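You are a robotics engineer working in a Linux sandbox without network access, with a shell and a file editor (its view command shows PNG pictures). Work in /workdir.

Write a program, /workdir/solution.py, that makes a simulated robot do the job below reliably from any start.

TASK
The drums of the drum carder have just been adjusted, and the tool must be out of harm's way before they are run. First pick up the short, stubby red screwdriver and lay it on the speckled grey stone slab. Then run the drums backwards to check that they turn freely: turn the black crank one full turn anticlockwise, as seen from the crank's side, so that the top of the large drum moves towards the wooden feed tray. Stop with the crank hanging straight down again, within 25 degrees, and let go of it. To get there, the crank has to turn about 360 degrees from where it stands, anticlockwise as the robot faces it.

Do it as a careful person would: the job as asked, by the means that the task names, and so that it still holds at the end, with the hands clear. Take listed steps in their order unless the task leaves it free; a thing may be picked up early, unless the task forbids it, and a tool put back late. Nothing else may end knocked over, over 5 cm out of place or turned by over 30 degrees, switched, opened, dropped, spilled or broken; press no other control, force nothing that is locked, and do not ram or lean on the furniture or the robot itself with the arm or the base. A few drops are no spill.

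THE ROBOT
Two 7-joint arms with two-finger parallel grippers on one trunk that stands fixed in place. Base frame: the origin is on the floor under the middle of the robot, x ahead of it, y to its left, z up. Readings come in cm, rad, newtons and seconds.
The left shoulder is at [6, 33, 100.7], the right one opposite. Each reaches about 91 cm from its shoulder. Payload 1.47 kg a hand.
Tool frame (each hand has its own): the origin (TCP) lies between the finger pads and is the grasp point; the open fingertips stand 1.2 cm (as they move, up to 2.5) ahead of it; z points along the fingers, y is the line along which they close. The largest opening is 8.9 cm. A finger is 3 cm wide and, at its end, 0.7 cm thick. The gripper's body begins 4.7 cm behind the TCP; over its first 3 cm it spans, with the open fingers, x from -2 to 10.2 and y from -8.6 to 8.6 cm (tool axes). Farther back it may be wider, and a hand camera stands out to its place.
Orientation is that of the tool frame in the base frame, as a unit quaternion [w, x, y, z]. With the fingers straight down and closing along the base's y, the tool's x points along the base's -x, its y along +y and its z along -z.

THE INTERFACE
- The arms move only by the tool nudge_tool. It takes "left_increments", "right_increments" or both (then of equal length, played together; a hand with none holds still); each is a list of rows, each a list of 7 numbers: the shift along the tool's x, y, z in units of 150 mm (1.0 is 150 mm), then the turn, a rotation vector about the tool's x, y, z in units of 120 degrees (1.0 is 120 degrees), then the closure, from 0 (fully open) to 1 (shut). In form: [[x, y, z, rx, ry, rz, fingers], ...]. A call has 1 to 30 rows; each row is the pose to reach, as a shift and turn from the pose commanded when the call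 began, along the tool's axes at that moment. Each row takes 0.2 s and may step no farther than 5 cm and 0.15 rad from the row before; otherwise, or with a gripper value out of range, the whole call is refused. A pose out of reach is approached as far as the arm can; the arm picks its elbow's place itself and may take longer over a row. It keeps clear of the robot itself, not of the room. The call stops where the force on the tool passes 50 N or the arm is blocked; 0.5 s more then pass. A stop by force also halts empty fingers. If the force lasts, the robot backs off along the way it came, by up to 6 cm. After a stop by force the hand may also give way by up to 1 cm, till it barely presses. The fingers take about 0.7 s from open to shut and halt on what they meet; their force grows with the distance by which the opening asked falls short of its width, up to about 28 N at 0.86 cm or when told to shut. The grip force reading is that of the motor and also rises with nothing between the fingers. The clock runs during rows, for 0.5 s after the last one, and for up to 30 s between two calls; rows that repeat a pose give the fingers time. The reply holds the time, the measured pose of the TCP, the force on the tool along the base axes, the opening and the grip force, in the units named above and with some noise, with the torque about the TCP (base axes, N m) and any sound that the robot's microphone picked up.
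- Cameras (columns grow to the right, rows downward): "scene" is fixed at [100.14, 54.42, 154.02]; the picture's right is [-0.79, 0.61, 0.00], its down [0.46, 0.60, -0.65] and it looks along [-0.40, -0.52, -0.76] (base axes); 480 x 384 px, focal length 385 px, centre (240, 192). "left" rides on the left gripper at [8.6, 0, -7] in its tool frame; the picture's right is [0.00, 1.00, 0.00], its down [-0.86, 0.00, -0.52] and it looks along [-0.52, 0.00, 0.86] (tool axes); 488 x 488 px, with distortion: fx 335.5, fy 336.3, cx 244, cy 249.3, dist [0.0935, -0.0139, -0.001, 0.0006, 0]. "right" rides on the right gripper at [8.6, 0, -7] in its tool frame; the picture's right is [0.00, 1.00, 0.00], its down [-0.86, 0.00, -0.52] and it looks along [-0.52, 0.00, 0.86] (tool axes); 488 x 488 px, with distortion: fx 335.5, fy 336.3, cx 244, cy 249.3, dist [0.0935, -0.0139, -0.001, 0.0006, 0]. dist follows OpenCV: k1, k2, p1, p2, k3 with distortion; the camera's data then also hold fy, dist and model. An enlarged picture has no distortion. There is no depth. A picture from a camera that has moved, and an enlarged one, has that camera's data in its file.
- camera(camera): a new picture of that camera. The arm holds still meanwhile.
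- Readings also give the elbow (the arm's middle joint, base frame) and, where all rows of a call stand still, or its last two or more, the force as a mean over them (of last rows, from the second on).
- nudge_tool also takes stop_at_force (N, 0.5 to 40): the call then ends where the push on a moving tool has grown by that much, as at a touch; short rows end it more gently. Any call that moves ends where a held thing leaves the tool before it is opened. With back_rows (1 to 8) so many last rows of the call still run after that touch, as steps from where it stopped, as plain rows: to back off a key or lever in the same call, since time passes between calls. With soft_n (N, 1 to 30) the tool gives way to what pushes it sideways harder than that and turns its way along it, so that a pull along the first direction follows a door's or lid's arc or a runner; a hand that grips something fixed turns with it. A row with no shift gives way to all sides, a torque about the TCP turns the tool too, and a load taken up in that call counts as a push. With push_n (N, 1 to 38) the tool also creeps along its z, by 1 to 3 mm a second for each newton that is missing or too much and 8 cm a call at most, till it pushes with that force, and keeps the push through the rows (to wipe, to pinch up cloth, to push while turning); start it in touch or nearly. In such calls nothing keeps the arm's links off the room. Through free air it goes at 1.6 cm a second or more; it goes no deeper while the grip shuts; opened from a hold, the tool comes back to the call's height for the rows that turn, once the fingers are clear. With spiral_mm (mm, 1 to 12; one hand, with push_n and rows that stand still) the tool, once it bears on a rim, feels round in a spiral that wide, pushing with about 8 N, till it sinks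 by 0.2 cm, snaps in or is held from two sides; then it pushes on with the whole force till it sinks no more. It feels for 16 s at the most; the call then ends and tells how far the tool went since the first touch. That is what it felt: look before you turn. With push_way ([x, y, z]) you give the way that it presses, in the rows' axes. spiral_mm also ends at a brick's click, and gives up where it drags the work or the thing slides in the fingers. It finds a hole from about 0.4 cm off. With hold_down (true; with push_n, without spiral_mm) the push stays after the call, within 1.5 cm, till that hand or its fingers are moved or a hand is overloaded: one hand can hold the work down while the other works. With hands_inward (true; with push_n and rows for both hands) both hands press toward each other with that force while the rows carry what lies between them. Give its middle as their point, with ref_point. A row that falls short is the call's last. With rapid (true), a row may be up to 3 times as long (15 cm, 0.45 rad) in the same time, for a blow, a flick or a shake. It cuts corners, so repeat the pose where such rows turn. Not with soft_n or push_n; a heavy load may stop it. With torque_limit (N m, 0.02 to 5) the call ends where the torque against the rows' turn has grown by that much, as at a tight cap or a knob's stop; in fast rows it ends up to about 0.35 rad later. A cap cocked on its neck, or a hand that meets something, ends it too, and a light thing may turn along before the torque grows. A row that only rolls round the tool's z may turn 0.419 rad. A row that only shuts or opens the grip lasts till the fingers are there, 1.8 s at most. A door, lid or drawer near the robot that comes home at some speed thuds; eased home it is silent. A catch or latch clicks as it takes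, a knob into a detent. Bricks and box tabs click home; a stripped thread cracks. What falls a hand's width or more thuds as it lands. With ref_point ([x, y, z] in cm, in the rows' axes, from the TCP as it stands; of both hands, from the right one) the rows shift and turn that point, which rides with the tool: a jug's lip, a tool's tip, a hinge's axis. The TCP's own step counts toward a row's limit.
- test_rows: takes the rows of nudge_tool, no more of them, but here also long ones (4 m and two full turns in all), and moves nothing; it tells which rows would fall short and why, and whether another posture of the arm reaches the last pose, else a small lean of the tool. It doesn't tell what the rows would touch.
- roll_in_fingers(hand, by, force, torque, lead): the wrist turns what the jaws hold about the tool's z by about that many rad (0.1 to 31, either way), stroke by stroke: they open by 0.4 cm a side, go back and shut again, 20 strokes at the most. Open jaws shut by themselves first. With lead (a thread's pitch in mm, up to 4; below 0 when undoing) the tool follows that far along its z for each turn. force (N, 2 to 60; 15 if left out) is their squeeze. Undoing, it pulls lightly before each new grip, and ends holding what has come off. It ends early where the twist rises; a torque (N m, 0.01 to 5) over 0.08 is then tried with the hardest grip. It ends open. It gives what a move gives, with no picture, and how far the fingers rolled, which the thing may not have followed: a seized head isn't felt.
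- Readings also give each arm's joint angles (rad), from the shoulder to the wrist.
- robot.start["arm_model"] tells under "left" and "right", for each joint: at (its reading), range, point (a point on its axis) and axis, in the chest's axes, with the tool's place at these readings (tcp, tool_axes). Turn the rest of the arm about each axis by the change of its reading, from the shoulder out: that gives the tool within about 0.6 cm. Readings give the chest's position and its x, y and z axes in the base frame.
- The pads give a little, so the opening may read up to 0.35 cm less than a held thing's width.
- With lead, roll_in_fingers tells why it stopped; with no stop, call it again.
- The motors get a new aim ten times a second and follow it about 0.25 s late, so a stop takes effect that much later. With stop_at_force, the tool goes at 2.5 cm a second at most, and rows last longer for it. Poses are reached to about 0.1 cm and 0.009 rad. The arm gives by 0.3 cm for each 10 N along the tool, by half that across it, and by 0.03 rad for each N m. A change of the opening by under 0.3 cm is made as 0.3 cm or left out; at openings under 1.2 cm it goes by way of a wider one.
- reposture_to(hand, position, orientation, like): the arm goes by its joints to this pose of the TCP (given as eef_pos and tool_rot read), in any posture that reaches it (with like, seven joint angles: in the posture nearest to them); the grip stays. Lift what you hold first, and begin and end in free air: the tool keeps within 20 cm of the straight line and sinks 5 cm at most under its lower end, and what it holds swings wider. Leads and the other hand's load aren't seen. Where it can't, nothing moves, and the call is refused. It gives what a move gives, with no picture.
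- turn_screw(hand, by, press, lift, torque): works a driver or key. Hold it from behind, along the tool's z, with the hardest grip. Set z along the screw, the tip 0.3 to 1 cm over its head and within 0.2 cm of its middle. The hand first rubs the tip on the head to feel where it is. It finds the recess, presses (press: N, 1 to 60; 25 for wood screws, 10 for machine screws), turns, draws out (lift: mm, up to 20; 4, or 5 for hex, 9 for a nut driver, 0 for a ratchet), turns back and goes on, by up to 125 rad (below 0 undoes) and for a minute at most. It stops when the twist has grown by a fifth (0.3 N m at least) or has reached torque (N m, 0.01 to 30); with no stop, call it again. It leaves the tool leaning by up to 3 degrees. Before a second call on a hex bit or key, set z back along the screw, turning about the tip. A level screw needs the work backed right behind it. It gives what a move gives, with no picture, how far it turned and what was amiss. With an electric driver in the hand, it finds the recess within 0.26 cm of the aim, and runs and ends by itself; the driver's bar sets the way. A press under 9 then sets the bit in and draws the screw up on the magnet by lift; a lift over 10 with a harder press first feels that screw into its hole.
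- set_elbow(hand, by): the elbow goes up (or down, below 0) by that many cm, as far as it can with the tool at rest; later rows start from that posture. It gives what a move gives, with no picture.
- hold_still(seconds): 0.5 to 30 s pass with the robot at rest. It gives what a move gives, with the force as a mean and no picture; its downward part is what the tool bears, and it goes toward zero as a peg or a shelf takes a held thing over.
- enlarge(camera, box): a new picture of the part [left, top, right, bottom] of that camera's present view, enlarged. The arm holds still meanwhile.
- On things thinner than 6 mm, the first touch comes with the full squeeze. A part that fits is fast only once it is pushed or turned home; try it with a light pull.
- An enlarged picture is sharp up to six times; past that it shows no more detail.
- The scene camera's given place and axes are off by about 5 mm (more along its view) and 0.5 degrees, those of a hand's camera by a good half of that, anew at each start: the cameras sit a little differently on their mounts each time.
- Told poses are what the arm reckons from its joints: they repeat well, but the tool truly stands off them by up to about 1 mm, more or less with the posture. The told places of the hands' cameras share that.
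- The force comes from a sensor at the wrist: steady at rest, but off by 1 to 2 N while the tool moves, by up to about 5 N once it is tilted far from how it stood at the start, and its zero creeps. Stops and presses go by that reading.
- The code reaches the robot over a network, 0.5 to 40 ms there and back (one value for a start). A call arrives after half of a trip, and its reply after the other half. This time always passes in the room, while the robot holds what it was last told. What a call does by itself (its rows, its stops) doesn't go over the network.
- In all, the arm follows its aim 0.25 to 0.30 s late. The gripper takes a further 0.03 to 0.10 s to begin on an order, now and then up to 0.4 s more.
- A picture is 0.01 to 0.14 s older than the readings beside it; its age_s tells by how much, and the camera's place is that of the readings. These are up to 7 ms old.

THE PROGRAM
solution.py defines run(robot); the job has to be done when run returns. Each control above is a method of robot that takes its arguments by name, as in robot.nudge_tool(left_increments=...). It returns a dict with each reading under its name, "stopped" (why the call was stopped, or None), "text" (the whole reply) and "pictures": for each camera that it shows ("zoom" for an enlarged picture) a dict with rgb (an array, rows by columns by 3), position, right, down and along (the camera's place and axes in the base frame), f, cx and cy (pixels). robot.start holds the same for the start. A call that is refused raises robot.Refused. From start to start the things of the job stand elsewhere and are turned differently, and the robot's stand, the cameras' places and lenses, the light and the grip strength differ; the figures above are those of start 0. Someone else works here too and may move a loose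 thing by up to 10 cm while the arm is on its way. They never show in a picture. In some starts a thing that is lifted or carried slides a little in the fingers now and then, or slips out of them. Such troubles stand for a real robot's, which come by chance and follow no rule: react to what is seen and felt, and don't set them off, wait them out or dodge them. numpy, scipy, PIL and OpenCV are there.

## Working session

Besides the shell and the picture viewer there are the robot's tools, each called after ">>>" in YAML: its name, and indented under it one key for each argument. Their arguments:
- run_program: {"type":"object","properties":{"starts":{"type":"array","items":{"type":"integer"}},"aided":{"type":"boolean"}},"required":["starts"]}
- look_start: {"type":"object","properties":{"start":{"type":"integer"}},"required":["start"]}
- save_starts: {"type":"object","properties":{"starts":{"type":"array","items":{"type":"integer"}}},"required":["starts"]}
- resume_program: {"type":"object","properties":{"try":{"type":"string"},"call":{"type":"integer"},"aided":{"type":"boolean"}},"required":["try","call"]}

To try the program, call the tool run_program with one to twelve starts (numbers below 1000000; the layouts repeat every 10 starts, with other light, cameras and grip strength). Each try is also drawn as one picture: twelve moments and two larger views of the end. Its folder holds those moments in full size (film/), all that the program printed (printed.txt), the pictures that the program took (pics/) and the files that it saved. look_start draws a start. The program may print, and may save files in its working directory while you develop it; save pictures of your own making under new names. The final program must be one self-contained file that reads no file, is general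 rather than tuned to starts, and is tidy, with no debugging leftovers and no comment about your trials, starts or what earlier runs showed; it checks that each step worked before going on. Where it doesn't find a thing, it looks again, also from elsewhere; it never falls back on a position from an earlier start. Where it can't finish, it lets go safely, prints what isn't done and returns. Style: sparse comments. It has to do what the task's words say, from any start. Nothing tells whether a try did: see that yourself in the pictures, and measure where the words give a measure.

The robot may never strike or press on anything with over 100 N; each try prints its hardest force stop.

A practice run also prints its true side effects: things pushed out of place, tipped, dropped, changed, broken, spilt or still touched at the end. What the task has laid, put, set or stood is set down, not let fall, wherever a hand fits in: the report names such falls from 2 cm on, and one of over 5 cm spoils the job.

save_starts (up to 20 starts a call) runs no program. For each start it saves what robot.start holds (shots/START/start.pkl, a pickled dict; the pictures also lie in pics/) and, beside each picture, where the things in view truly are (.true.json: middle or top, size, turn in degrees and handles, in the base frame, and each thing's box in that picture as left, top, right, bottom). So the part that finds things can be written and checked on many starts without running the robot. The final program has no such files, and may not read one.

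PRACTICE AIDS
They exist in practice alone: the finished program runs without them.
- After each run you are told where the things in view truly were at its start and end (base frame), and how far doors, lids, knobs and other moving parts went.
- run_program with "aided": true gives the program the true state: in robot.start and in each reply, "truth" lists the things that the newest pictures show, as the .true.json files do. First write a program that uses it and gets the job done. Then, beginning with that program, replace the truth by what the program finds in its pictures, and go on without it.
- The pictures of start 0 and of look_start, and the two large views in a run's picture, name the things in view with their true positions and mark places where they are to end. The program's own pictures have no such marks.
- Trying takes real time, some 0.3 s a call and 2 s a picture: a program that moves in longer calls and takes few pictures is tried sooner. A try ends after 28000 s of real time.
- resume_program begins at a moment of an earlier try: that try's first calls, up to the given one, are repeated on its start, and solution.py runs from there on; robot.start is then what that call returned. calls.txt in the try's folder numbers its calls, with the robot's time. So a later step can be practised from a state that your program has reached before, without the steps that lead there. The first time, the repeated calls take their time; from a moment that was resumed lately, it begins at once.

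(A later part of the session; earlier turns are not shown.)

>>> run_program:
  starts: [10,15,16,17,18,61]
  aided: true

```text
start 10: the program ran to its end; ended at 76 s after 53 calls; force stops 0; side effects: none; picture: runs/020_start10/film.png
truly, at the start (base frame, cm): stubby screwdriver middle [80.3, -9.9, 85.9], turned 135.0 degrees; granite slab middle [72.4, 27.5, 80.8], turned 11.0 degrees; crank middle [52.3, -15.7, 87.0], turned to 0.0 degrees (shut 0.0, open 360.0); crank side rear block screw middle [53.8, -20.1, 93.2], turned to -0.0 degrees (shut 0.0, open 360.0); crank side bearing block middle [55.1, -18.7, 91.1], slid to -0.08 (shut -0.2, open 0.4); yellow hold-down lever middle [46.6, -29.7, 88.8], turned to 0.0 degrees (shut 0.0, open 90.0); hold-down jaw middle [48.6, -27.7, 87.9], slid to -0.01 (shut -0.1, open 0.2); crank side front block screw middle [59.0, -14.9, 93.2], turned to -0.0 degrees (shut 0.0, open 360.0); crank grip middle [47.5, -12.9, 79.8], turned to 0.0 degrees (shut 0.0, open 360.0); rear cap screw middle [63.5, -10.3, 92.9], turned to -0.0 degrees (shut 0.0, open 360.0); ink pad middle [36.1, 26.9, 80.8], turned 135.0 degrees; fibre guard middle [64.8, -11.4, 92.9], slid to 0.0 (shut 0.0, open 0.8); fibre guard screw middle [64.8, -11.5, 92.8], turned to -0.0 degrees (shut 0.0, open 360.0); large drum middle [64.7, -27.5, 90.0], turned to 0.0 degrees (shut 0.0, open 360.0); front cap screw middle [68.3, -5.4, 92.9], turned to -0.0 degrees (shut 0.0, open 360.0); sponge middle [51.6, 38.9, 81.6]
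truly, at the end (base frame, cm): stubby screwdriver middle [70.3, 24.4, 82.9], turned 138.0 degrees; granite slab middle [72.4, 27.5, 80.8], turned 11.0 degrees; crank middle [52.3, -15.7, 87.0], turned to 0.1 degrees (shut 0.0, open 360.0); crank side rear block screw middle [53.8, -20.1, 93.2], turned to 0.0 degrees (shut 0.0, open 360.0); yellow hold-down lever middle [46.6, -29.7, 88.8], turned to 0.0 degrees (shut 0.0, open 90.0); crank side bearing block middle [55.1, -18.7, 91.1], slid to -0.08 (shut -0.2, open 0.4); hold-down jaw middle [48.6, -27.7, 87.9], slid to -0.01 (shut -0.1, open 0.2); large drum middle [64.7, -27.5, 90.0], turned to 0.1 degrees (shut 0.0, open 360.0); crank side front block screw middle [59.0, -14.9, 93.2], turned to 0.0 degrees (shut 0.0, open 360.0); pulley side bearing block middle [74.0, -37.7, 91.1], slid to 0.01 (shut -0.2, open 0.4); fibre guard middle [64.8, -11.4, 92.9], slid to 0.0 (shut 0.0, open 0.8); fibre guard screw middle [64.8, -11.5, 92.8], turned to 0.0 degrees (shut 0.0, open 360.0); sponge middle [51.6, 38.9, 81.6]; drum carder middle [70.8, -21.8, 87.7], turned 135.0 degrees; small drum middle [75.3, -18.7, 88.9], turned to 0.0 degrees (shut 0.0, open 360.0); ink pad middle [36.1, 26.9, 80.8], turned 135.0 degrees
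truly, parts that move: crank turns from 0 (shut) to 360 (open) degrees: 0 at the start, 0 to 0.1 on the way, 0.1 at the end; crank side rear block screw turns from 0 (shut) to 360 (open) degrees: -0 at the start, -0 to -0 on the way, 0 at the end; crank side bearing block slides from -2 (shut) to 4 (open) mm: -0.8 at the start, -0.8 to -0.8 on the way, -0.8 at the end; yellow hold-down lever turns from 0 (shut) to 90 (open) degrees: 0 at the start, 0 to 0 on the way, 0 at the end; hold-down jaw slides from -1 (shut) to 2 (open) mm: -0.1 at the start, -0.1 to -0.1 on the way, -0.1 at the end; crank side front block screw turns from 0 (shut) to 360 (open) degrees: -0 at the start, -0 to -0 on the way, 0 at the end; crank grip turns from 0 (shut) to 360 (open) degrees: 0 at the start, 0 to 0 on the way, -0 at the end; rear cap screw turns from 0 (shut) to 360 (open) degrees: -0 at the start, -0 to -0 on the way, 0 at the end

start 15: the program ran to its end; ended at 139 s after 89 calls; force stops 0; side effects: none; picture: runs/020_start15/film.png
truly, at the start (base frame, cm): stubby screwdriver middle [73.2, -9.9, 85.9], turned 135.0 degrees; granite slab middle [50.2, 12.0, 80.8], turned 138.0 degrees; crank middle [45.2, -15.7, 87.0], turned to 0.0 degrees (shut 0.0, open 360.0); crank side rear block screw middle [46.7, -20.1, 93.2], turned to -0.0 degrees (shut 0.0, open 360.0); yellow hold-down lever middle [39.6, -29.7, 88.8], turned to 0.0 degrees (shut 0.0, open 90.0); crank side bearing block middle [48.0, -18.7, 91.1], slid to -0.08 (shut -0.2, open 0.4); hold-down jaw middle [41.5, -27.7, 87.9], slid to -0.01 (shut -0.1, open 0.2); crank side front block screw middle [51.9, -14.9, 93.2], turned to -0.0 degrees (shut 0.0, open 360.0); large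 drum middle [57.6, -27.5, 90.0], turned to 0.0 degrees (shut 0.0, open 360.0); rear cap screw middle [56.5, -10.3, 92.9], turned to -0.0 degrees (shut 0.0, open 360.0); fibre guard middle [57.8, -11.4, 92.9], slid to 0.0 (shut 0.0, open 0.8); fibre guard screw middle [57.8, -11.5, 92.8], turned to -0.0 degrees (shut 0.0, open 360.0); front cap screw middle [61.2, -5.4, 92.9], turned to -0.0 degrees (shut 0.0, open 360.0); crank grip middle [40.5, -12.9, 79.8], turned to 0.0 degrees (shut 0.0, open 360.0); ink pad middle [29.0, 26.9, 80.8], turned 135.0 degrees; drum carder middle [63.8, -21.8, 87.7], turned 135.0 degrees
truly, at the end (base frame, cm): stubby screwdriver middle [50.8, 11.5, 82.9], turned 73.0 degrees; granite slab middle [50.2, 12.0, 80.8], turned 138.0 degrees; crank middle [45.2, -15.7, 87.0], turned to 0.1 degrees (shut 0.0, open 360.0); crank side rear block screw middle [46.7, -20.1, 93.2], turned to 0.0 degrees (shut 0.0, open 360.0); pulley side rear block screw middle [65.7, -39.0, 93.2], turned to 0.0 degrees (shut 0.0, open 360.0); large drum middle [57.6, -27.5, 90.0], turned to 0.1 degrees (shut 0.0, open 360.0); crank side front block screw middle [51.9, -14.9, 93.2], turned to 0.0 degrees (shut 0.0, open 360.0); crank side bearing block middle [48.0, -18.7, 91.1], slid to -0.08 (shut -0.2, open 0.4); pulley side bearing block middle [66.9, -37.7, 91.1], slid to 0.01 (shut -0.2, open 0.4); pulley side front block screw middle [70.8, -33.8, 93.2], turned to 0.0 degrees (shut 0.0, open 360.0); yellow hold-down lever middle [39.6, -29.7, 88.8], turned to 0.0 degrees (shut 0.0, open 90.0); hold-down jaw middle [41.5, -27.7, 87.9], slid to -0.01 (shut -0.1, open 0.2); fibre guard middle [57.8, -11.4, 92.9], slid to 0.0 (shut 0.0, open 0.8);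 fibre guard screw middle [57.8, -11.5, 92.8], turned to 0.0 degrees (shut 0.0, open 360.0); rear cap screw middle [56.5, -10.3, 92.9], turned to 0.0 degrees (shut 0.0, open 360.0); small drum middle [68.2, -18.7, 88.9], turned to 0.0 degrees (shut 0.0, open 360.0)
truly, parts that move: crank turns from 0 (shut) to 360 (open) degrees: 0 at the start, 0 to 0.1 on the way, 0.1 at the end; crank side rear block screw turns from 0 (shut) to 360 (open) degrees: -0 at the start, -0 to -0 on the way, 0 at the end; yellow hold-down lever turns from 0 (shut) to 90 (open) degrees: 0 at the start, 0 to 0 on the way, 0 at the end; crank side bearing block slides from -2 (shut) to 4 (open) mm: -0.8 at the start, -0.8 to -0.8 on the way, -0.8 at the end; hold-down jaw slides from -1 (shut) to 2 (open) mm: -0.1 at the start, -0.1 to -0.1 on the way, -0.1 at the end; crank side front block screw turns from 0 (shut) to 360 (open) degrees: -0 at the start, -0 to -0 on the way, 0 at the end; large drum turns from 0 (shut) to 360 (open) degrees: 0 at the start, 0 to 0.1 on the way, 0.1 at the end; rear cap screw turns from 0 (shut) to 360 (open) degrees: -0 at the start, -0 to -0 on the way, 0 at the end

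start 16: the program ran to its end; ended at 65 s after 45 calls; force stops 0; side effects: none; picture: runs/020_start16/film.png
truly, at the start (base frame, cm): stubby screwdriver middle [73.2, -9.9, 85.9], turned 135.0 degrees; granite slab middle [47.1, 14.2, 80.8], turned -42.0 degrees; crank middle [45.2, -15.7, 87.0], turned to 0.0 degrees (shut 0.0, open 360.0); crank side rear block screw middle [46.7, -20.1, 93.2], turned to -0.0 degrees (shut 0.0, open 360.0); yellow hold-down lever middle [39.6, -29.7, 88.8], turned to 0.0 degrees (shut 0.0, open 90.0); crank side bearing block middle [48.0, -18.7, 91.1], slid to -0.08 (shut -0.2, open 0.4); hold-down jaw middle [41.5, -27.7, 87.9], slid to -0.01 (shut -0.1, open 0.2); crank side front block screw middle [51.9, -14.9, 93.2], turned to -0.0 degrees (shut 0.0, open 360.0); large drum middle [57.6, -27.5, 90.0], turned to 0.0 degrees (shut 0.0, open 360.0); fibre guard screw middle [57.8, -11.5, 92.8], turned to -0.0 degrees (shut 0.0, open 360.0); fibre guard middle [57.8, -11.4, 92.9], slid to 0.0 (shut 0.0, open 0.8); rear cap screw middle [56.5, -10.3, 92.9], turned to -0.0 degrees (shut 0.0, open 360.0); front cap screw middle [61.2, -5.4, 92.9], turned to -0.0 degrees (shut 0.0, open 360.0); ink pad middle [29.0, 26.9, 80.8], turned 135.0 degrees; pulley side bearing block middle [66.9, -37.7, 91.1], slid to 0.01 (shut -0.2, open 0.4); drum carder middle [63.8, -21.8, 87.7], turned 135.0 degrees
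truly, at the end (base frame, cm): stubby screwdriver middle [45.5, 13.8, 82.9], turned 139.0 degrees; granite slab middle [47.1, 14.2, 80.8], turned -42.0 degrees; crank middle [45.2, -15.7, 87.0], turned to 0.0 degrees (shut 0.0, open 360.0); crank side rear block screw middle [46.7, -20.1, 93.2], turned to 0.0 degrees (shut 0.0, open 360.0); pulley side rear block screw middle [65.7, -39.0, 93.2], turned to 0.0 degrees (shut 0.0, open 360.0); large drum middle [57.6, -27.5, 90.0], turned to 0.0 degrees (shut 0.0, open 360.0); crank side front block screw middle [51.9, -14.9, 93.2], turned to -0.0 degrees (shut 0.0, open 360.0); crank side bearing block middle [48.0, -18.7, 91.1], slid to -0.08 (shut -0.2, open 0.4); pulley side bearing block middle [66.9, -37.7, 91.1], slid to 0.01 (shut -0.2, open 0.4); pulley side front block screw middle [70.8, -33.8, 93.2], turned to -0.0 degrees (shut 0.0, open 360.0); yellow hold-down lever middle [39.6, -29.7, 88.8], turned to 0.0 degrees (shut 0.0, open 90.0); hold-down jaw middle [41.5, -27.7, 87.9], slid to -0.01 (shut -0.1, open 0.2); fibre guard middle [57.8, -11.4, 92.9], slid to 0.0 (shut 0.0, open 0.8); fibre guard screw middle [57.8, -11.5, 92.8], turned to 0.0 degrees (shut 0.0, open 360.0); rear cap screw middle [56.5, -10.3, 92.9], turned to 0.0 degrees (shut 0.0, open 360.0); small drum middle [68.2, -18.7, 88.9], turned to 0.0 degrees (shut 0.0, open 360.0)
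truly, parts that move: crank turns from 0 (shut) to 360 (open) degrees: 0 at the start, 0 to 0 on the way, 0 at the end; crank side rear block screw turns from 0 (shut) to 360 (open) degrees: -0 at the start, -0 to -0 on the way, 0 at the end; yellow hold-down lever turns from 0 (shut) to 90 (open) degrees: 0 at the start, 0 to 0 on the way, 0 at the end; crank side bearing block slides from -2 (shut) to 4 (open) mm: -0.8 at the start, -0.8 to -0.8 on the way, -0.8 at the end; hold-down jaw slides from -1 (shut) to 2 (open) mm: -0.1 at the start, -0.1 to -0.1 on the way, -0.1 at the end; crank side front block screw turns from 0 (shut) to 360 (open) degrees: -0 at the start, -0 to -0 on the way, -0 at the end; large drum turns from 0 (shut) to 360 (open) degrees: 0 at the start, 0 to 0 on the way, 0 at the end; fibre guard screw turns from 0 (shut) to 360 (open) degrees: -0 at the start, -0 to -0 on the way, 0 at the end

start 17: the program ran to its end; ended at 75 s after 45 calls; force stops 0; side effects: none; picture: runs/020_start17/film.png
truly, at the start (base frame, cm): stubby screwdriver middle [73.2, -9.9, 85.9], turned 135.0 degrees; granite slab middle [55.5, 18.0, 80.8], turned 58.0 degrees; crank middle [45.2, -15.7, 87.0], turned to 0.0 degrees (shut 0.0, open 360.0); crank side rear block screw middle [46.7, -20.1, 93.2], turned to -0.0 degrees (shut 0.0, open 360.0); crank side bearing block middle [48.0, -18.7, 91.1], slid to -0.08 (shut -0.2, open 0.4); yellow hold-down lever middle [39.6, -29.7, 88.8], turned to 0.0 degrees (shut 0.0, open 90.0); hold-down jaw middle [41.5, -27.7, 87.9], slid to -0.01 (shut -0.1, open 0.2); crank side front block screw middle [51.9, -14.9, 93.2], turned to -0.0 degrees (shut 0.0, open 360.0); large drum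 middle [57.6, -27.5, 90.0], turned to 0.0 degrees (shut 0.0, open 360.0); fibre guard middle [57.8, -11.4, 92.9], slid to 0.0 (shut 0.0, open 0.8); fibre guard screw middle [57.8, -11.5, 92.8], turned to -0.0 degrees (shut 0.0, open 360.0); front cap screw middle [61.2, -5.4, 92.9], turned to -0.0 degrees (shut 0.0, open 360.0); crank grip middle [40.5, -12.9, 79.8], turned to 0.0 degrees (shut 0.0, open 360.0); drum carder middle [63.8, -21.8, 87.7], turned 135.0 degrees; pulley side rear block screw middle [65.7, -39.0, 93.2], turned to -0.0 degrees (shut 0.0, open 360.0); ink pad middle [29.0, 26.9, 80.8], turned 135.0 degrees
truly, at the end (base frame, cm): stubby screwdriver middle [50.6, 17.4, 82.9], turned 88.0 degrees; granite slab middle [55.5, 18.0, 80.8], turned 58.0 degrees; crank middle [45.2, -15.7, 87.0], turned to 0.0 degrees (shut 0.0, open 360.0); crank side rear block screw middle [46.7, -20.1, 93.2], turned to 0.0 degrees (shut 0.0, open 360.0); pulley side rear block screw middle [65.7, -39.0, 93.2], turned to 0.0 degrees (shut 0.0, open 360.0); large drum middle [57.6, -27.5, 90.0], turned to 0.0 degrees (shut 0.0, open 360.0); crank side front block screw middle [51.9, -14.9, 93.2], turned to 0.0 degrees (shut 0.0, open 360.0); crank side bearing block middle [48.0, -18.7, 91.1], slid to -0.08 (shut -0.2, open 0.4); pulley side bearing block middle [66.9, -37.7, 91.1], slid to 0.01 (shut -0.2, open 0.4); pulley side front block screw middle [70.8, -33.8, 93.2], turned to 0.0 degrees (shut 0.0, open 360.0); yellow hold-down lever middle [39.6, -29.7, 88.8], turned to 0.0 degrees (shut 0.0, open 90.0); hold-down jaw middle [41.5, -27.7, 87.9], slid to -0.01 (shut -0.1, open 0.2); fibre guard middle [57.8, -11.4, 92.9], slid to 0.0 (shut 0.0, open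 0.8); fibre guard screw middle [57.8, -11.5, 92.8], turned to 0.0 degrees (shut 0.0, open 360.0); rear cap screw middle [56.5, -10.3, 92.9], turned to 0.0 degrees (shut 0.0, open 360.0); small drum middle [68.2, -18.7, 88.9], turned to 0.0 degrees (shut 0.0, open 360.0)
truly, parts that move: crank turns from 0 (shut) to 360 (open) degrees: 0 at the start, 0 to 0 on the way, 0 at the end; crank side rear block screw turns from 0 (shut) to 360 (open) degrees: -0 at the start, -0 to -0 on the way, 0 at the end; crank side bearing block slides from -2 (shut) to 4 (open) mm: -0.8 at the start, -0.8 to -0.8 on the way, -0.8 at the end; yellow hold-down lever turns from 0 (shut) to 90 (open) degrees: 0 at the start, 0 to 0 on the way, 0 at the end; hold-down jaw slides from -1 (shut) to 2 (open) mm: -0.1 at the start, -0.1 to -0.1 on the way, -0.1 at the end; crank side front block screw turns from 0 (shut) to 360 (open) degrees: -0 at the start, -0 to -0 on the way, 0 at the end; large drum turns from 0 (shut) to 360 (open) degrees: 0 at the start, 0 to 0 on the way, 0 at the end; fibre guard slides from 0 (shut) to 8 (open) mm: 0 at the start, 0 to 0 on the way, 0 at the end

start 18: the program ran to its end; ended at 109 s after 62 calls; force stops 0; side effects: none; picture: runs/020_start18/film.png
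truly, at the start (base frame, cm): stubby screwdriver middle [76.8, 0.7, 85.9], turned 135.0 degrees; granite slab middle [70.0, 32.5, 80.8], turned 36.0 degrees; crank middle [48.7, -5.1, 87.0], turned to 0.0 degrees (shut 0.0, open 360.0); crank side rear block screw middle [50.2, -9.5, 93.2], turned to -0.0 degrees (shut 0.0, open 360.0); yellow hold-down lever middle [43.1, -19.1, 88.8], turned to 0.0 degrees (shut 0.0, open 90.0); hold-down jaw middle [45.1, -17.1, 87.9], slid to -0.01 (shut -0.1, open 0.2); crank side bearing block middle [51.6, -8.1, 91.1], slid to -0.08 (shut -0.2, open 0.4); crank side front block screw middle [55.4, -4.3, 93.2], turned to -0.0 degrees (shut 0.0, open 360.0); large drum middle [61.2, -16.9, 90.0], turned to 0.0 degrees (shut 0.0, open 360.0); rear cap screw middle [60.0, 0.4, 92.9], turned to -0.0 degrees (shut 0.0, open 360.0); crank grip middle [44.0, -2.3, 79.8], turned to 0.0 degrees (shut 0.0, open 360.0); fibre guard middle [61.3, -0.8, 92.9], slid to 0.0 (shut 0.0, open 0.8); fibre guard screw middle [61.3, -0.9, 92.8], turned to -0.0 degrees (shut 0.0, open 360.0); front cap screw middle [64.8, 5.2, 92.9], turned to -0.0 degrees (shut 0.0, open 360.0); drum carder middle [67.3, -11.2, 87.7], turned 135.0 degrees; ink pad middle [32.5, 37.5, 80.8], turned 135.0 degrees
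truly, at the end (base frame, cm): stubby screwdriver middle [69.1, 32.4, 82.9], turned 133.0 degrees; granite slab middle [70.0, 32.5, 80.8], turned 36.0 degrees; crank middle [48.8, -5.1, 87.0], turned to 0.1 degrees (shut 0.0, open 360.0); pulley side rear block screw middle [69.2, -28.4, 93.2], turned to 0.0 degrees (shut 0.0, open 360.0); pulley side bearing block middle [70.4, -27.1, 91.1], slid to 0.01 (shut -0.2, open 0.4); yellow hold-down lever middle [43.1, -19.1, 88.8], turned to 0.0 degrees (shut 0.0, open 90.0); large drum middle [61.2, -16.9, 90.0], turned to 0.1 degrees (shut 0.0, open 360.0); hold-down jaw middle [45.1, -17.1, 87.9], slid to -0.01 (shut -0.1, open 0.2); crank side bearing block middle [51.6, -8.1, 91.1], slid to -0.08 (shut -0.2, open 0.4); sponge middle [48.1, 49.5, 81.6]; fibre guard middle [61.3, -0.8, 92.9], slid to 0.0 (shut 0.0, open 0.8); drum carder middle [67.3, -11.2, 87.7], turned 135.0 degrees; ink pad middle [32.5, 37.5, 80.8], turned 135.0 degrees; small drum middle [71.8, -8.1, 88.9], turned to 0.0 degrees (shut 0.0, open 360.0)
truly, parts that move: crank turns from 0 (shut) to 360 (open) degrees: 0 at the start, 0 to 0.1 on the way, 0.1 at the end; crank side rear block screw turns from 0 (shut) to 360 (open) degrees: -0 at the start, -0 to -0 on the way, 0 at the end; yellow hold-down lever turns from 0 (shut) to 90 (open) degrees: 0 at the start, 0 to 0 on the way, 0 at the end; hold-down jaw slides from -1 (shut) to 2 (open) mm: -0.1 at the start, -0.1 to -0.1 on the way, -0.1 at the end; crank side bearing block slides from -2 (shut) to 4 (open) mm: -0.8 at the start, -0.8 to -0.8 on the way, -0.8 at the end; crank side front block screw turns from 0 (shut) to 360 (open) degrees: -0 at the start, -0 to -0 on the way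, 0 at the end; large drum turns from 0 (shut) to 360 (open) degrees: 0 at the start, 0 to 0.1 on the way, 0.1 at the end; rear cap screw turns from 0 (shut) to 360 (open) degrees: -0 at the start, -0 to -0 on the way, -0 at the end

start 61: the program ran to its end; ended at 69 s after 45 calls; force stops 0; side effects: none; picture: runs/020_start61/film.png
truly, at the start (base frame, cm): stubby screwdriver middle [76.8, 0.7, 85.9], turned 135.0 degrees; granite slab middle [70.2, 39.1, 80.8], turned 76.0 degrees; crank middle [48.7, -5.1, 87.0], turned to 0.0 degrees (shut 0.0, open 360.0); crank side rear block screw middle [50.2, -9.5, 93.2], turned to -0.0 degrees (shut 0.0, open 360.0); crank side bearing block middle [51.6, -8.1, 91.1], slid to -0.08 (shut -0.2, open 0.4); crank side front block screw middle [55.4, -4.3, 93.2], turned to -0.0 degrees (shut 0.0, open 360.0); yellow hold-down lever middle [43.1, -19.1, 88.8], turned to 0.0 degrees (shut 0.0, open 90.0); hold-down jaw middle [45.1, -17.1, 87.9], slid to -0.01 (shut -0.1, open 0.2); rear cap screw middle [60.0, 0.4, 92.9], turned to -0.0 degrees (shut 0.0, open 360.0); ink pad middle [32.5, 37.5, 80.8], turned 135.0 degrees; fibre guard middle [61.3, -0.8, 92.9], slid to 0.0 (shut 0.0, open 0.8); fibre guard screw middle [61.3, -0.9, 92.8], turned to -0.0 degrees (shut 0.0, open 360.0); crank grip middle [44.0, -2.3, 79.8], turned to 0.0 degrees (shut 0.0, open 360.0); large drum middle [61.2, -16.9, 90.0], turned to 0.0 degrees (shut 0.0, open 360.0); front cap screw middle [64.8, 5.2, 92.9], turned to -0.0 degrees (shut 0.0, open 360.0); sponge middle [48.1, 49.5, 81.6]
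truly, at the end (base frame, cm): stubby screwdriver middle [71.3, 40.3, 82.9], turned 141.0 degrees; granite slab middle [70.2, 39.1, 80.8], turned 76.0 degrees; pulley side rear block screw middle [69.2, -28.4, 93.2], turned to 0.0 degrees (shut 0.0, open 360.0); pulley side bearing block middle [70.4, -27.1, 91.1], slid to 0.01 (shut -0.2, open 0.4); yellow hold-down lever middle [43.1, -19.1, 88.8], turned to 0.0 degrees (shut 0.0, open 90.0); large drum middle [61.2, -16.9, 90.0], turned to 0.0 degrees (shut 0.0, open 360.0); pulley side front block screw middle [74.4, -23.2, 93.2], turned to 0.0 degrees (shut 0.0, open 360.0); hold-down jaw middle [45.1, -17.1, 87.9], slid to -0.01 (shut -0.1, open 0.2); crank side bearing block middle [51.6, -8.1, 91.1], slid to -0.08 (shut -0.2, open 0.4); sponge middle [48.1, 49.5, 81.6]; fibre guard middle [61.3, -0.8, 92.9], slid to 0.0 (shut 0.0, open 0.8); ink pad middle [32.5, 37.5, 80.8], turned 135.0 degrees; drum carder middle [67.3, -11.2, 87.7], turned 135.0 degrees; small drum middle [71.8, -8.1, 88.9], turned to 0.0 degrees (shut 0.0, open 360.0)
truly, parts that move: crank turns from 0 (shut) to 360 (open) degrees: 0 at the start, 0 to 0 on the way, 0 at the end; crank side rear block screw turns from 0 (shut) to 360 (open) degrees: -0 at the start, -0 to -0 on the way, 0 at the end; crank side bearing block slides from -2 (shut) to 4 (open) mm: -0.8 at the start, -0.8 to -0.8 on the way, -0.8 at the end; crank side front block screw turns from 0 (shut) to 360 (open) degrees: -0 at the start, -0 to -0 on the way, 0 at the end; yellow hold-down lever turns from 0 (shut) to 90 (open) degrees: 0 at the start, 0 to 0 on the way, 0 at the end; hold-down jaw slides from -1 (shut) to 2 (open) mm: -0.1 at the start, -0.1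 to -0.1 on the way, -0.1 at the end; rear cap screw turns from 0 (shut) to 360 (open) degrees: -0 at the start, -0 to -0 on the way, 0 at the end; fibre guard slides from 0 (shut) to 8 (open) mm: 0 at the start, 0 to 0 on the way, 0 at the end
```

```bash
cd /workdir && python3 summ.py 020; grep -h -E "best_fit|FORCED" runs/020_start*/log.txt; grep -h lift runs/020_start*/log.txt | sort | uniq -c; grep -v '^   [0-9]' runs/020_start17/log.txt | tail -14 | cut -c1-170
```

```text
020_start10 slab(72.4, 27.5) @15.28 23.37 5.93 y315.3 G[-4.4 w1.7 s1 -2.8 [35. 7. 0.] hold 0.57 sc 5.94] pick lay_: Slipped() @10.85 24.61 5.93 y319.4 G[-4.4 w1.3 s1 -3.2 [27. 9. -4.] hold 0.55 sc 4.79] STOP[48.8  the force on the tool chang] pick notcarried notcarried lay_ 
020_start15 slab(50.2, 12.0) @15.41 23.29 5.93 y315.1 G[-4.4 w1.7 s1 -3.2 [19. 5. -0.] hold 0.91 sc 6.40] pick STOP[30.0  the held thing left the too] lay_: Slipped() @ 6.56 24.69 5.93 y270.5 G[1.5 w4.6 s1 3.4 [26. 0. -4.] hold 0.90 sc 5.52] pick STOP[51.1  the held thing left the too] lay_: Slipped() @ 6.12 24.68 5.93 y270.4 G[1.5 w4.6 s1 3.8 [26. 0. -5.] hold 0.90 sc 5.30] pick STOP[67.5  the held thing left the too] lay_: Slipped() @ 6.15 24.59 5.93 y259.7 G[-4.4 w3.1 s1 -4.8 [50. 0. 3.] hold 0.10 sc 4.66] DR[left way [ 9.15 -1.09 0. ] draw @ 7. 23.74 5.93 y256.0 G[1.5 w4.6 s1 4.2 [31. -0. -4.] hold 0.78 sc 4.74] pick:F @ 6.88 23.87 5.93 y257.0 G[1.5 w4.6 s1 4.5 [34. -0. -5.] hold 0.71 sc 4.83] pick noslab lay_ 
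020_start16 slab(47.1, 14.2) @15.45 23.29 5.93 y315.2 G[-4.4 w1.7 s1 -3.2 [19. 5. 0.] hold 0.91 sc 6.40] pick lay_: Slipped() @-17.09 22.7 2.93 y317.8 G[1.5 w4.6 s1 3.7 [23. 0. -0.] hold 0.99 sc 6.50] pick lay_ 
020_start17 slab(55.5, 18.0) @15.43 23.29 5.93 y315.2 G[-4.4 w1.7 s1 -3.2 [19. 5. -0.] hold 0.90 sc 6.40] pick lay_: Slipped() @ 6.23 24.38 5.93 y279.4 G[1.5 w4.6 s1 3.3 [ 25. 1. -12.] hold 0.90 sc 5.23] pick lay_ 
020_start18 slab(70.0, 32.5) @15.29 23.34 5.93 y315.5 G[-4.4 w1.7 s1 -3.3 [19. 5. -0.] hold 0.91 sc 6.40] pick:F @21.28 19.17 5.93 y315.0 G[-4.4 w1.3 s1 -2.5 [50. 36. -2.] hold 0.10 sc 4.23] DR[left way [-5.97 4.32 0. ] draw @15.19 23.26 5.93 y315.1 G[-4.4 w1.7 s1 -3.1 [19. 5. 0.] hold 0.97 sc 6.40] pick lay_: Slipped() @-6.54 36.79 2.93 y312.8 G[1.5 w4.6 s1 3.7 [23. 0. -0.] hold 0.99 sc 6.50] pick noslab lay_ 
020_start61 slab(70.2, 39.1) @15.42 23.29 5.93 y315.2 G[-4.4 w1.7 s1 -3.1 [19. 5. 0.] hold 0.95 sc 6.40] pick lay_: Slipped() @-7.23 31.81 1.33 y321.0 G[1.5 w4.6 s1 3.8 [23. 0. 0.] hold 0.98 sc 6.50] pick lay_ 
best_fit  -> (C[[ 52.47 -15.83  80.49] -44.60], ., 0.97)
best_fit  -> (C[[ 53.01 -15.6   80.24] -44.60], ., 0.95)
FORCED DROP 0.1644224948627106 [ 7.72 25.36 13.3 ]
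best_fit  -> (C[[ 45.87 -15.52  80.19] -45.14], ., 0.95)
best_fit  -> (C[[ 45.93 -15.53  80.01] -45.01], ., 0.96)
FORCED DROP 0.3202814685470516 [ 0.69 23.79 13.28]
best_fit  -> (C[[ 45.96 -15.52  79.98] -45.13], ., 0.95)
best_fit  -> (C[[ 45.92 -15.53  79.93] -45.01], ., 0.96)
FORCED DROP 0.8063020118716624 [-19.41  22.9   11.42]
best_fit  -> (C[[ 45.9  -15.57  79.97] -44.94], ., 0.97)
best_fit  -> (C[[ 45.91 -15.61  79.94] -45.05], ., 0.93)
FORCED DROP 0.39770032167416614 [ 0.54 25.82 14.01]
best_fit  -> (C[[49.   -5.37 80.14] -45.32], ., 0.92)
best_fit  -> (C[[49.18 -5.11 80.02] -44.77], ., 0.93)
FORCED DROP 0.7871040319542968 [-9.71 36.68 10.5 ]
best_fit  -> (C[[49.41 -4.92 80.1 ] -45.02], ., 0.97)
best_fit  -> (C[[49.44 -4.93 79.98] -44.89], ., 0.98)
FORCED DROP 0.5105481618972216 [-2.6  31.93 12.67]
      1    lift (10, 0)
      1    lift (15, 0)
      1    lift (2, 0)
      1    lift (4, 15)
view 10 left TRUE stubby [48.6, 19.9, 87.4] yaw 87.0 tilt 7 TRUE granit [55.5, 18.0, 80.8] yaw 58.0 tilt 0
slab_middle  -> [50.61 17.17 81.54]
plan_laying  -> ([50.54 14.95 84.66], #, D[[50.61 17.17 82.87] own [-19.88  26.49   2.93] yaw 267.5 pitch 0.0])
view 11 left TRUE stubby [50.7, 17.2, 87.5] yaw 87.0 tilt 8 TRUE granit [55.5, 18.0, 80.8] yaw 58.0 tilt 0
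slab_middle  -> [52.3  15.41 81.54]
view 12 left TRUE stubby [50.6, 17.3, 84.6] yaw 87.0 tilt 8 TRUE granit [55.5, 18.0, 80.8] yaw 58.0 tilt 0
carries  -> True
view 13 left TRUE stubby [50.6, 17.3, 83.5] yaw 87.0 tilt 7 TRUE granit [55.5, 18.0, 80.8] yaw 58.0 tilt 0
carries  -> True
lay_on_slab  -> [50.61 17.17 82.87]
view 14 left TRUE stubby [50.6, 17.4, 82.9] yaw 88.0 tilt 0 TRUE granit [55.5, 18.0, 80.8] yaw 58.0 tilt 0
fit_handle  -> (D[[50.64 17.31 82.87] own [-19.96  26.61   2.93] yaw 267.8 pitch 0.0], 0.15)
slab_middle  -> [54.69 16.68 81.54]
carries  -> True
```

```bash
cd /workdir && ls && cat build.py && python3 build.py dev && wc -l solution.py && tail -50 solution.py
```

```text
aided_exp.py
build.py
dev.py
exp1.py
exp2.py
exp3.py
geo.py
kin.py
lib0.py
mock.py
mock2.py
p_driver.py
p_job.py
p_job_v1.py
p_plan.py
p_plan_v1.py
p_vision.py
pics
runs
shim.py
shots
solution.py
start0
summ.py
t1.py
t10.py
t11.py
t12.py
t13.py
t14.py
t15.py
t16.py
t17.py
t18.py
t19.py
t2.py
t20.py
t21.py
t22.py
t23.py
t24.py
t25.py
t26.py
t27.py
t28.py
t29.py
t3.py
t30.py
t31.py
t32.py
t33.py
t34.py
t35.py
t36.py
t37.py
t4.py
t5.py
t6.py
t7.py
t8.py
t9.py
tr.py
v
vis.py
import sys
out=open('p_vision.py').read().rstrip('\n')+'\n'
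for n in ('p_driver.py','p_plan.py','p_job.py'):
    out+='\n\n'+open(n).read().split('# ---\n',1)[1].strip('\n')+'\n'
if 'dev' in sys.argv: out+=open('shim.py').read()
open('solution.py','w').write(out)
print(out.count('\n'),'lines')
1279 lines
1279 solution.py
import functools, pickle, time, traceback
np.set_printoptions(precision=2, suppress=True, linewidth=200)
def _log(*a):
    with open('log.txt', 'a') as f: print(*a, file=f)
def _s(x):
    if isinstance(x, Grasp): return f'G[{x.pinch.stretch[0]:.1f} w{x.pinch.opening} s{x.pinch.camera_side} {x.shape[0]:.1f} {np.degrees(x.shape[1:]).round()} hold {x.hold:.2f} sc {x.score:.2f}]'
    if isinstance(x, Drag): return f'DR[{x.hand} way {x.way @ _J.carder.axes} z {x.rotation[:,2] @ _J.carder.axes} at {_J.carder.to_own(x.position)} sc {x.score:.1f}]'
    if isinstance(x, Screwdriver): return f'D[{x.centre} own {_J.carder.to_own(x.centre)} yaw {np.degrees(x.yaw):.1f} pitch {np.degrees(x.pitch):.1f}]'
    if isinstance(x, Carder): return f'C[{x.origin} {np.degrees(x.place[3]):.2f}]'
    if isinstance(x, (Ground, View, Job, Body, Arm, dict)): return '.'
    if isinstance(x, (tuple, list)): return '(' + ', '.join(map(_s, x)) + ')'
    if isinstance(x, np.ndarray) and x.ndim > 1: return '#'
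    if isinstance(x, float): return f'{x:.2f}'
    return str(x)
def _wrap(owner, name, args=True):
    f = getattr(owner, name) if owner else globals()[name]
    @functools.wraps(f)
    def g(*a, **k):
        try: r = f(*a, **k)
        except Exception as e:
            _log(name, 'RAISED', repr(e)); raise
        _log(name, _s(a) if args else '', '->', _s(r)); return r
    setattr(owner, name, g) if owner else globals().__setitem__(name, g)
for _n in ('best_fit', 'fit_handle', 'plan_grasp', 'plan_laying', 'plan_drag', 'find_crank', 'shows_handle'): _wrap(None, _n, False)
for _n in ('slab_middle', 'carries'): _wrap(Ground, _n, False)
for _n in ('pick_up', 'lay_on_slab', 'draw_out', 'measure_crank', 'wind', 'red_spots'): _wrap(Job, _n, False)
_play, _view, _init, _run, _move = Body.play, Body.view, Job.__init__, run, Body.move
def _p(self, hand, start, positions, rotations, **o):
    r = _play(self, hand, start, positions, rotations, **o); R = self.readings
    _log(f"   {R['clock']:.1f} {hand[0]} n{len(positions)} {positions[-1]} err {np.linalg.norm(self.pose(hand)[0]-positions[-1]):.2f} w {self.width(hand)} F {R[hand+'_force']} {o.get('stop_at_force','')} q {np.array(R[hand+'_joint angles'][:3]).round(1)} {R['stopped'] or ''}")
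    return r
_count = [0]
def _v(self, camera):
    o = self.robot.camera(camera=camera); picture = o['pictures'][camera]; _count[0] += 1
    T = {t['name']: t for t in o.get('truth') or []}
    _log('view', _count[0], camera, *[f"TRUE {n[:6]} {T[n]['centre']} yaw {T[n].get('yaw')} tilt {T[n].get('tilt')}" for n in ('stubby screwdriver', 'granite slab') if n in T])
    pickle.dump({'pic': picture, 'cam': camera, 'last': {k: v for k, v in self.readings.items() if k != 'pictures'}, 'truth': o.get('truth'),
                 'place': _J.carder and _J.carder.place, 'mounts': _J.mounts}, open(f'v{_count[0]:02d}.pkl', 'wb'))
    return View(picture, camera, self.readings) if camera in HANDS else View(picture)
def _i(self, robot):
    global _J
    _J = self; _init(self, robot)
def _m(self, hand, position, rotation, lift=(0, 0), step=3.5, **o):
    if any(lift): _log('   lift', lift)
    return _move(self, hand, position, rotation, lift, step, **o)
Body.play, Body.view, Job.__init__, Body.move = _p, _v, _i, _m
def run(robot):
    try: _run(robot)
    except Exception:
        _log(traceback.format_exc()); raise
```

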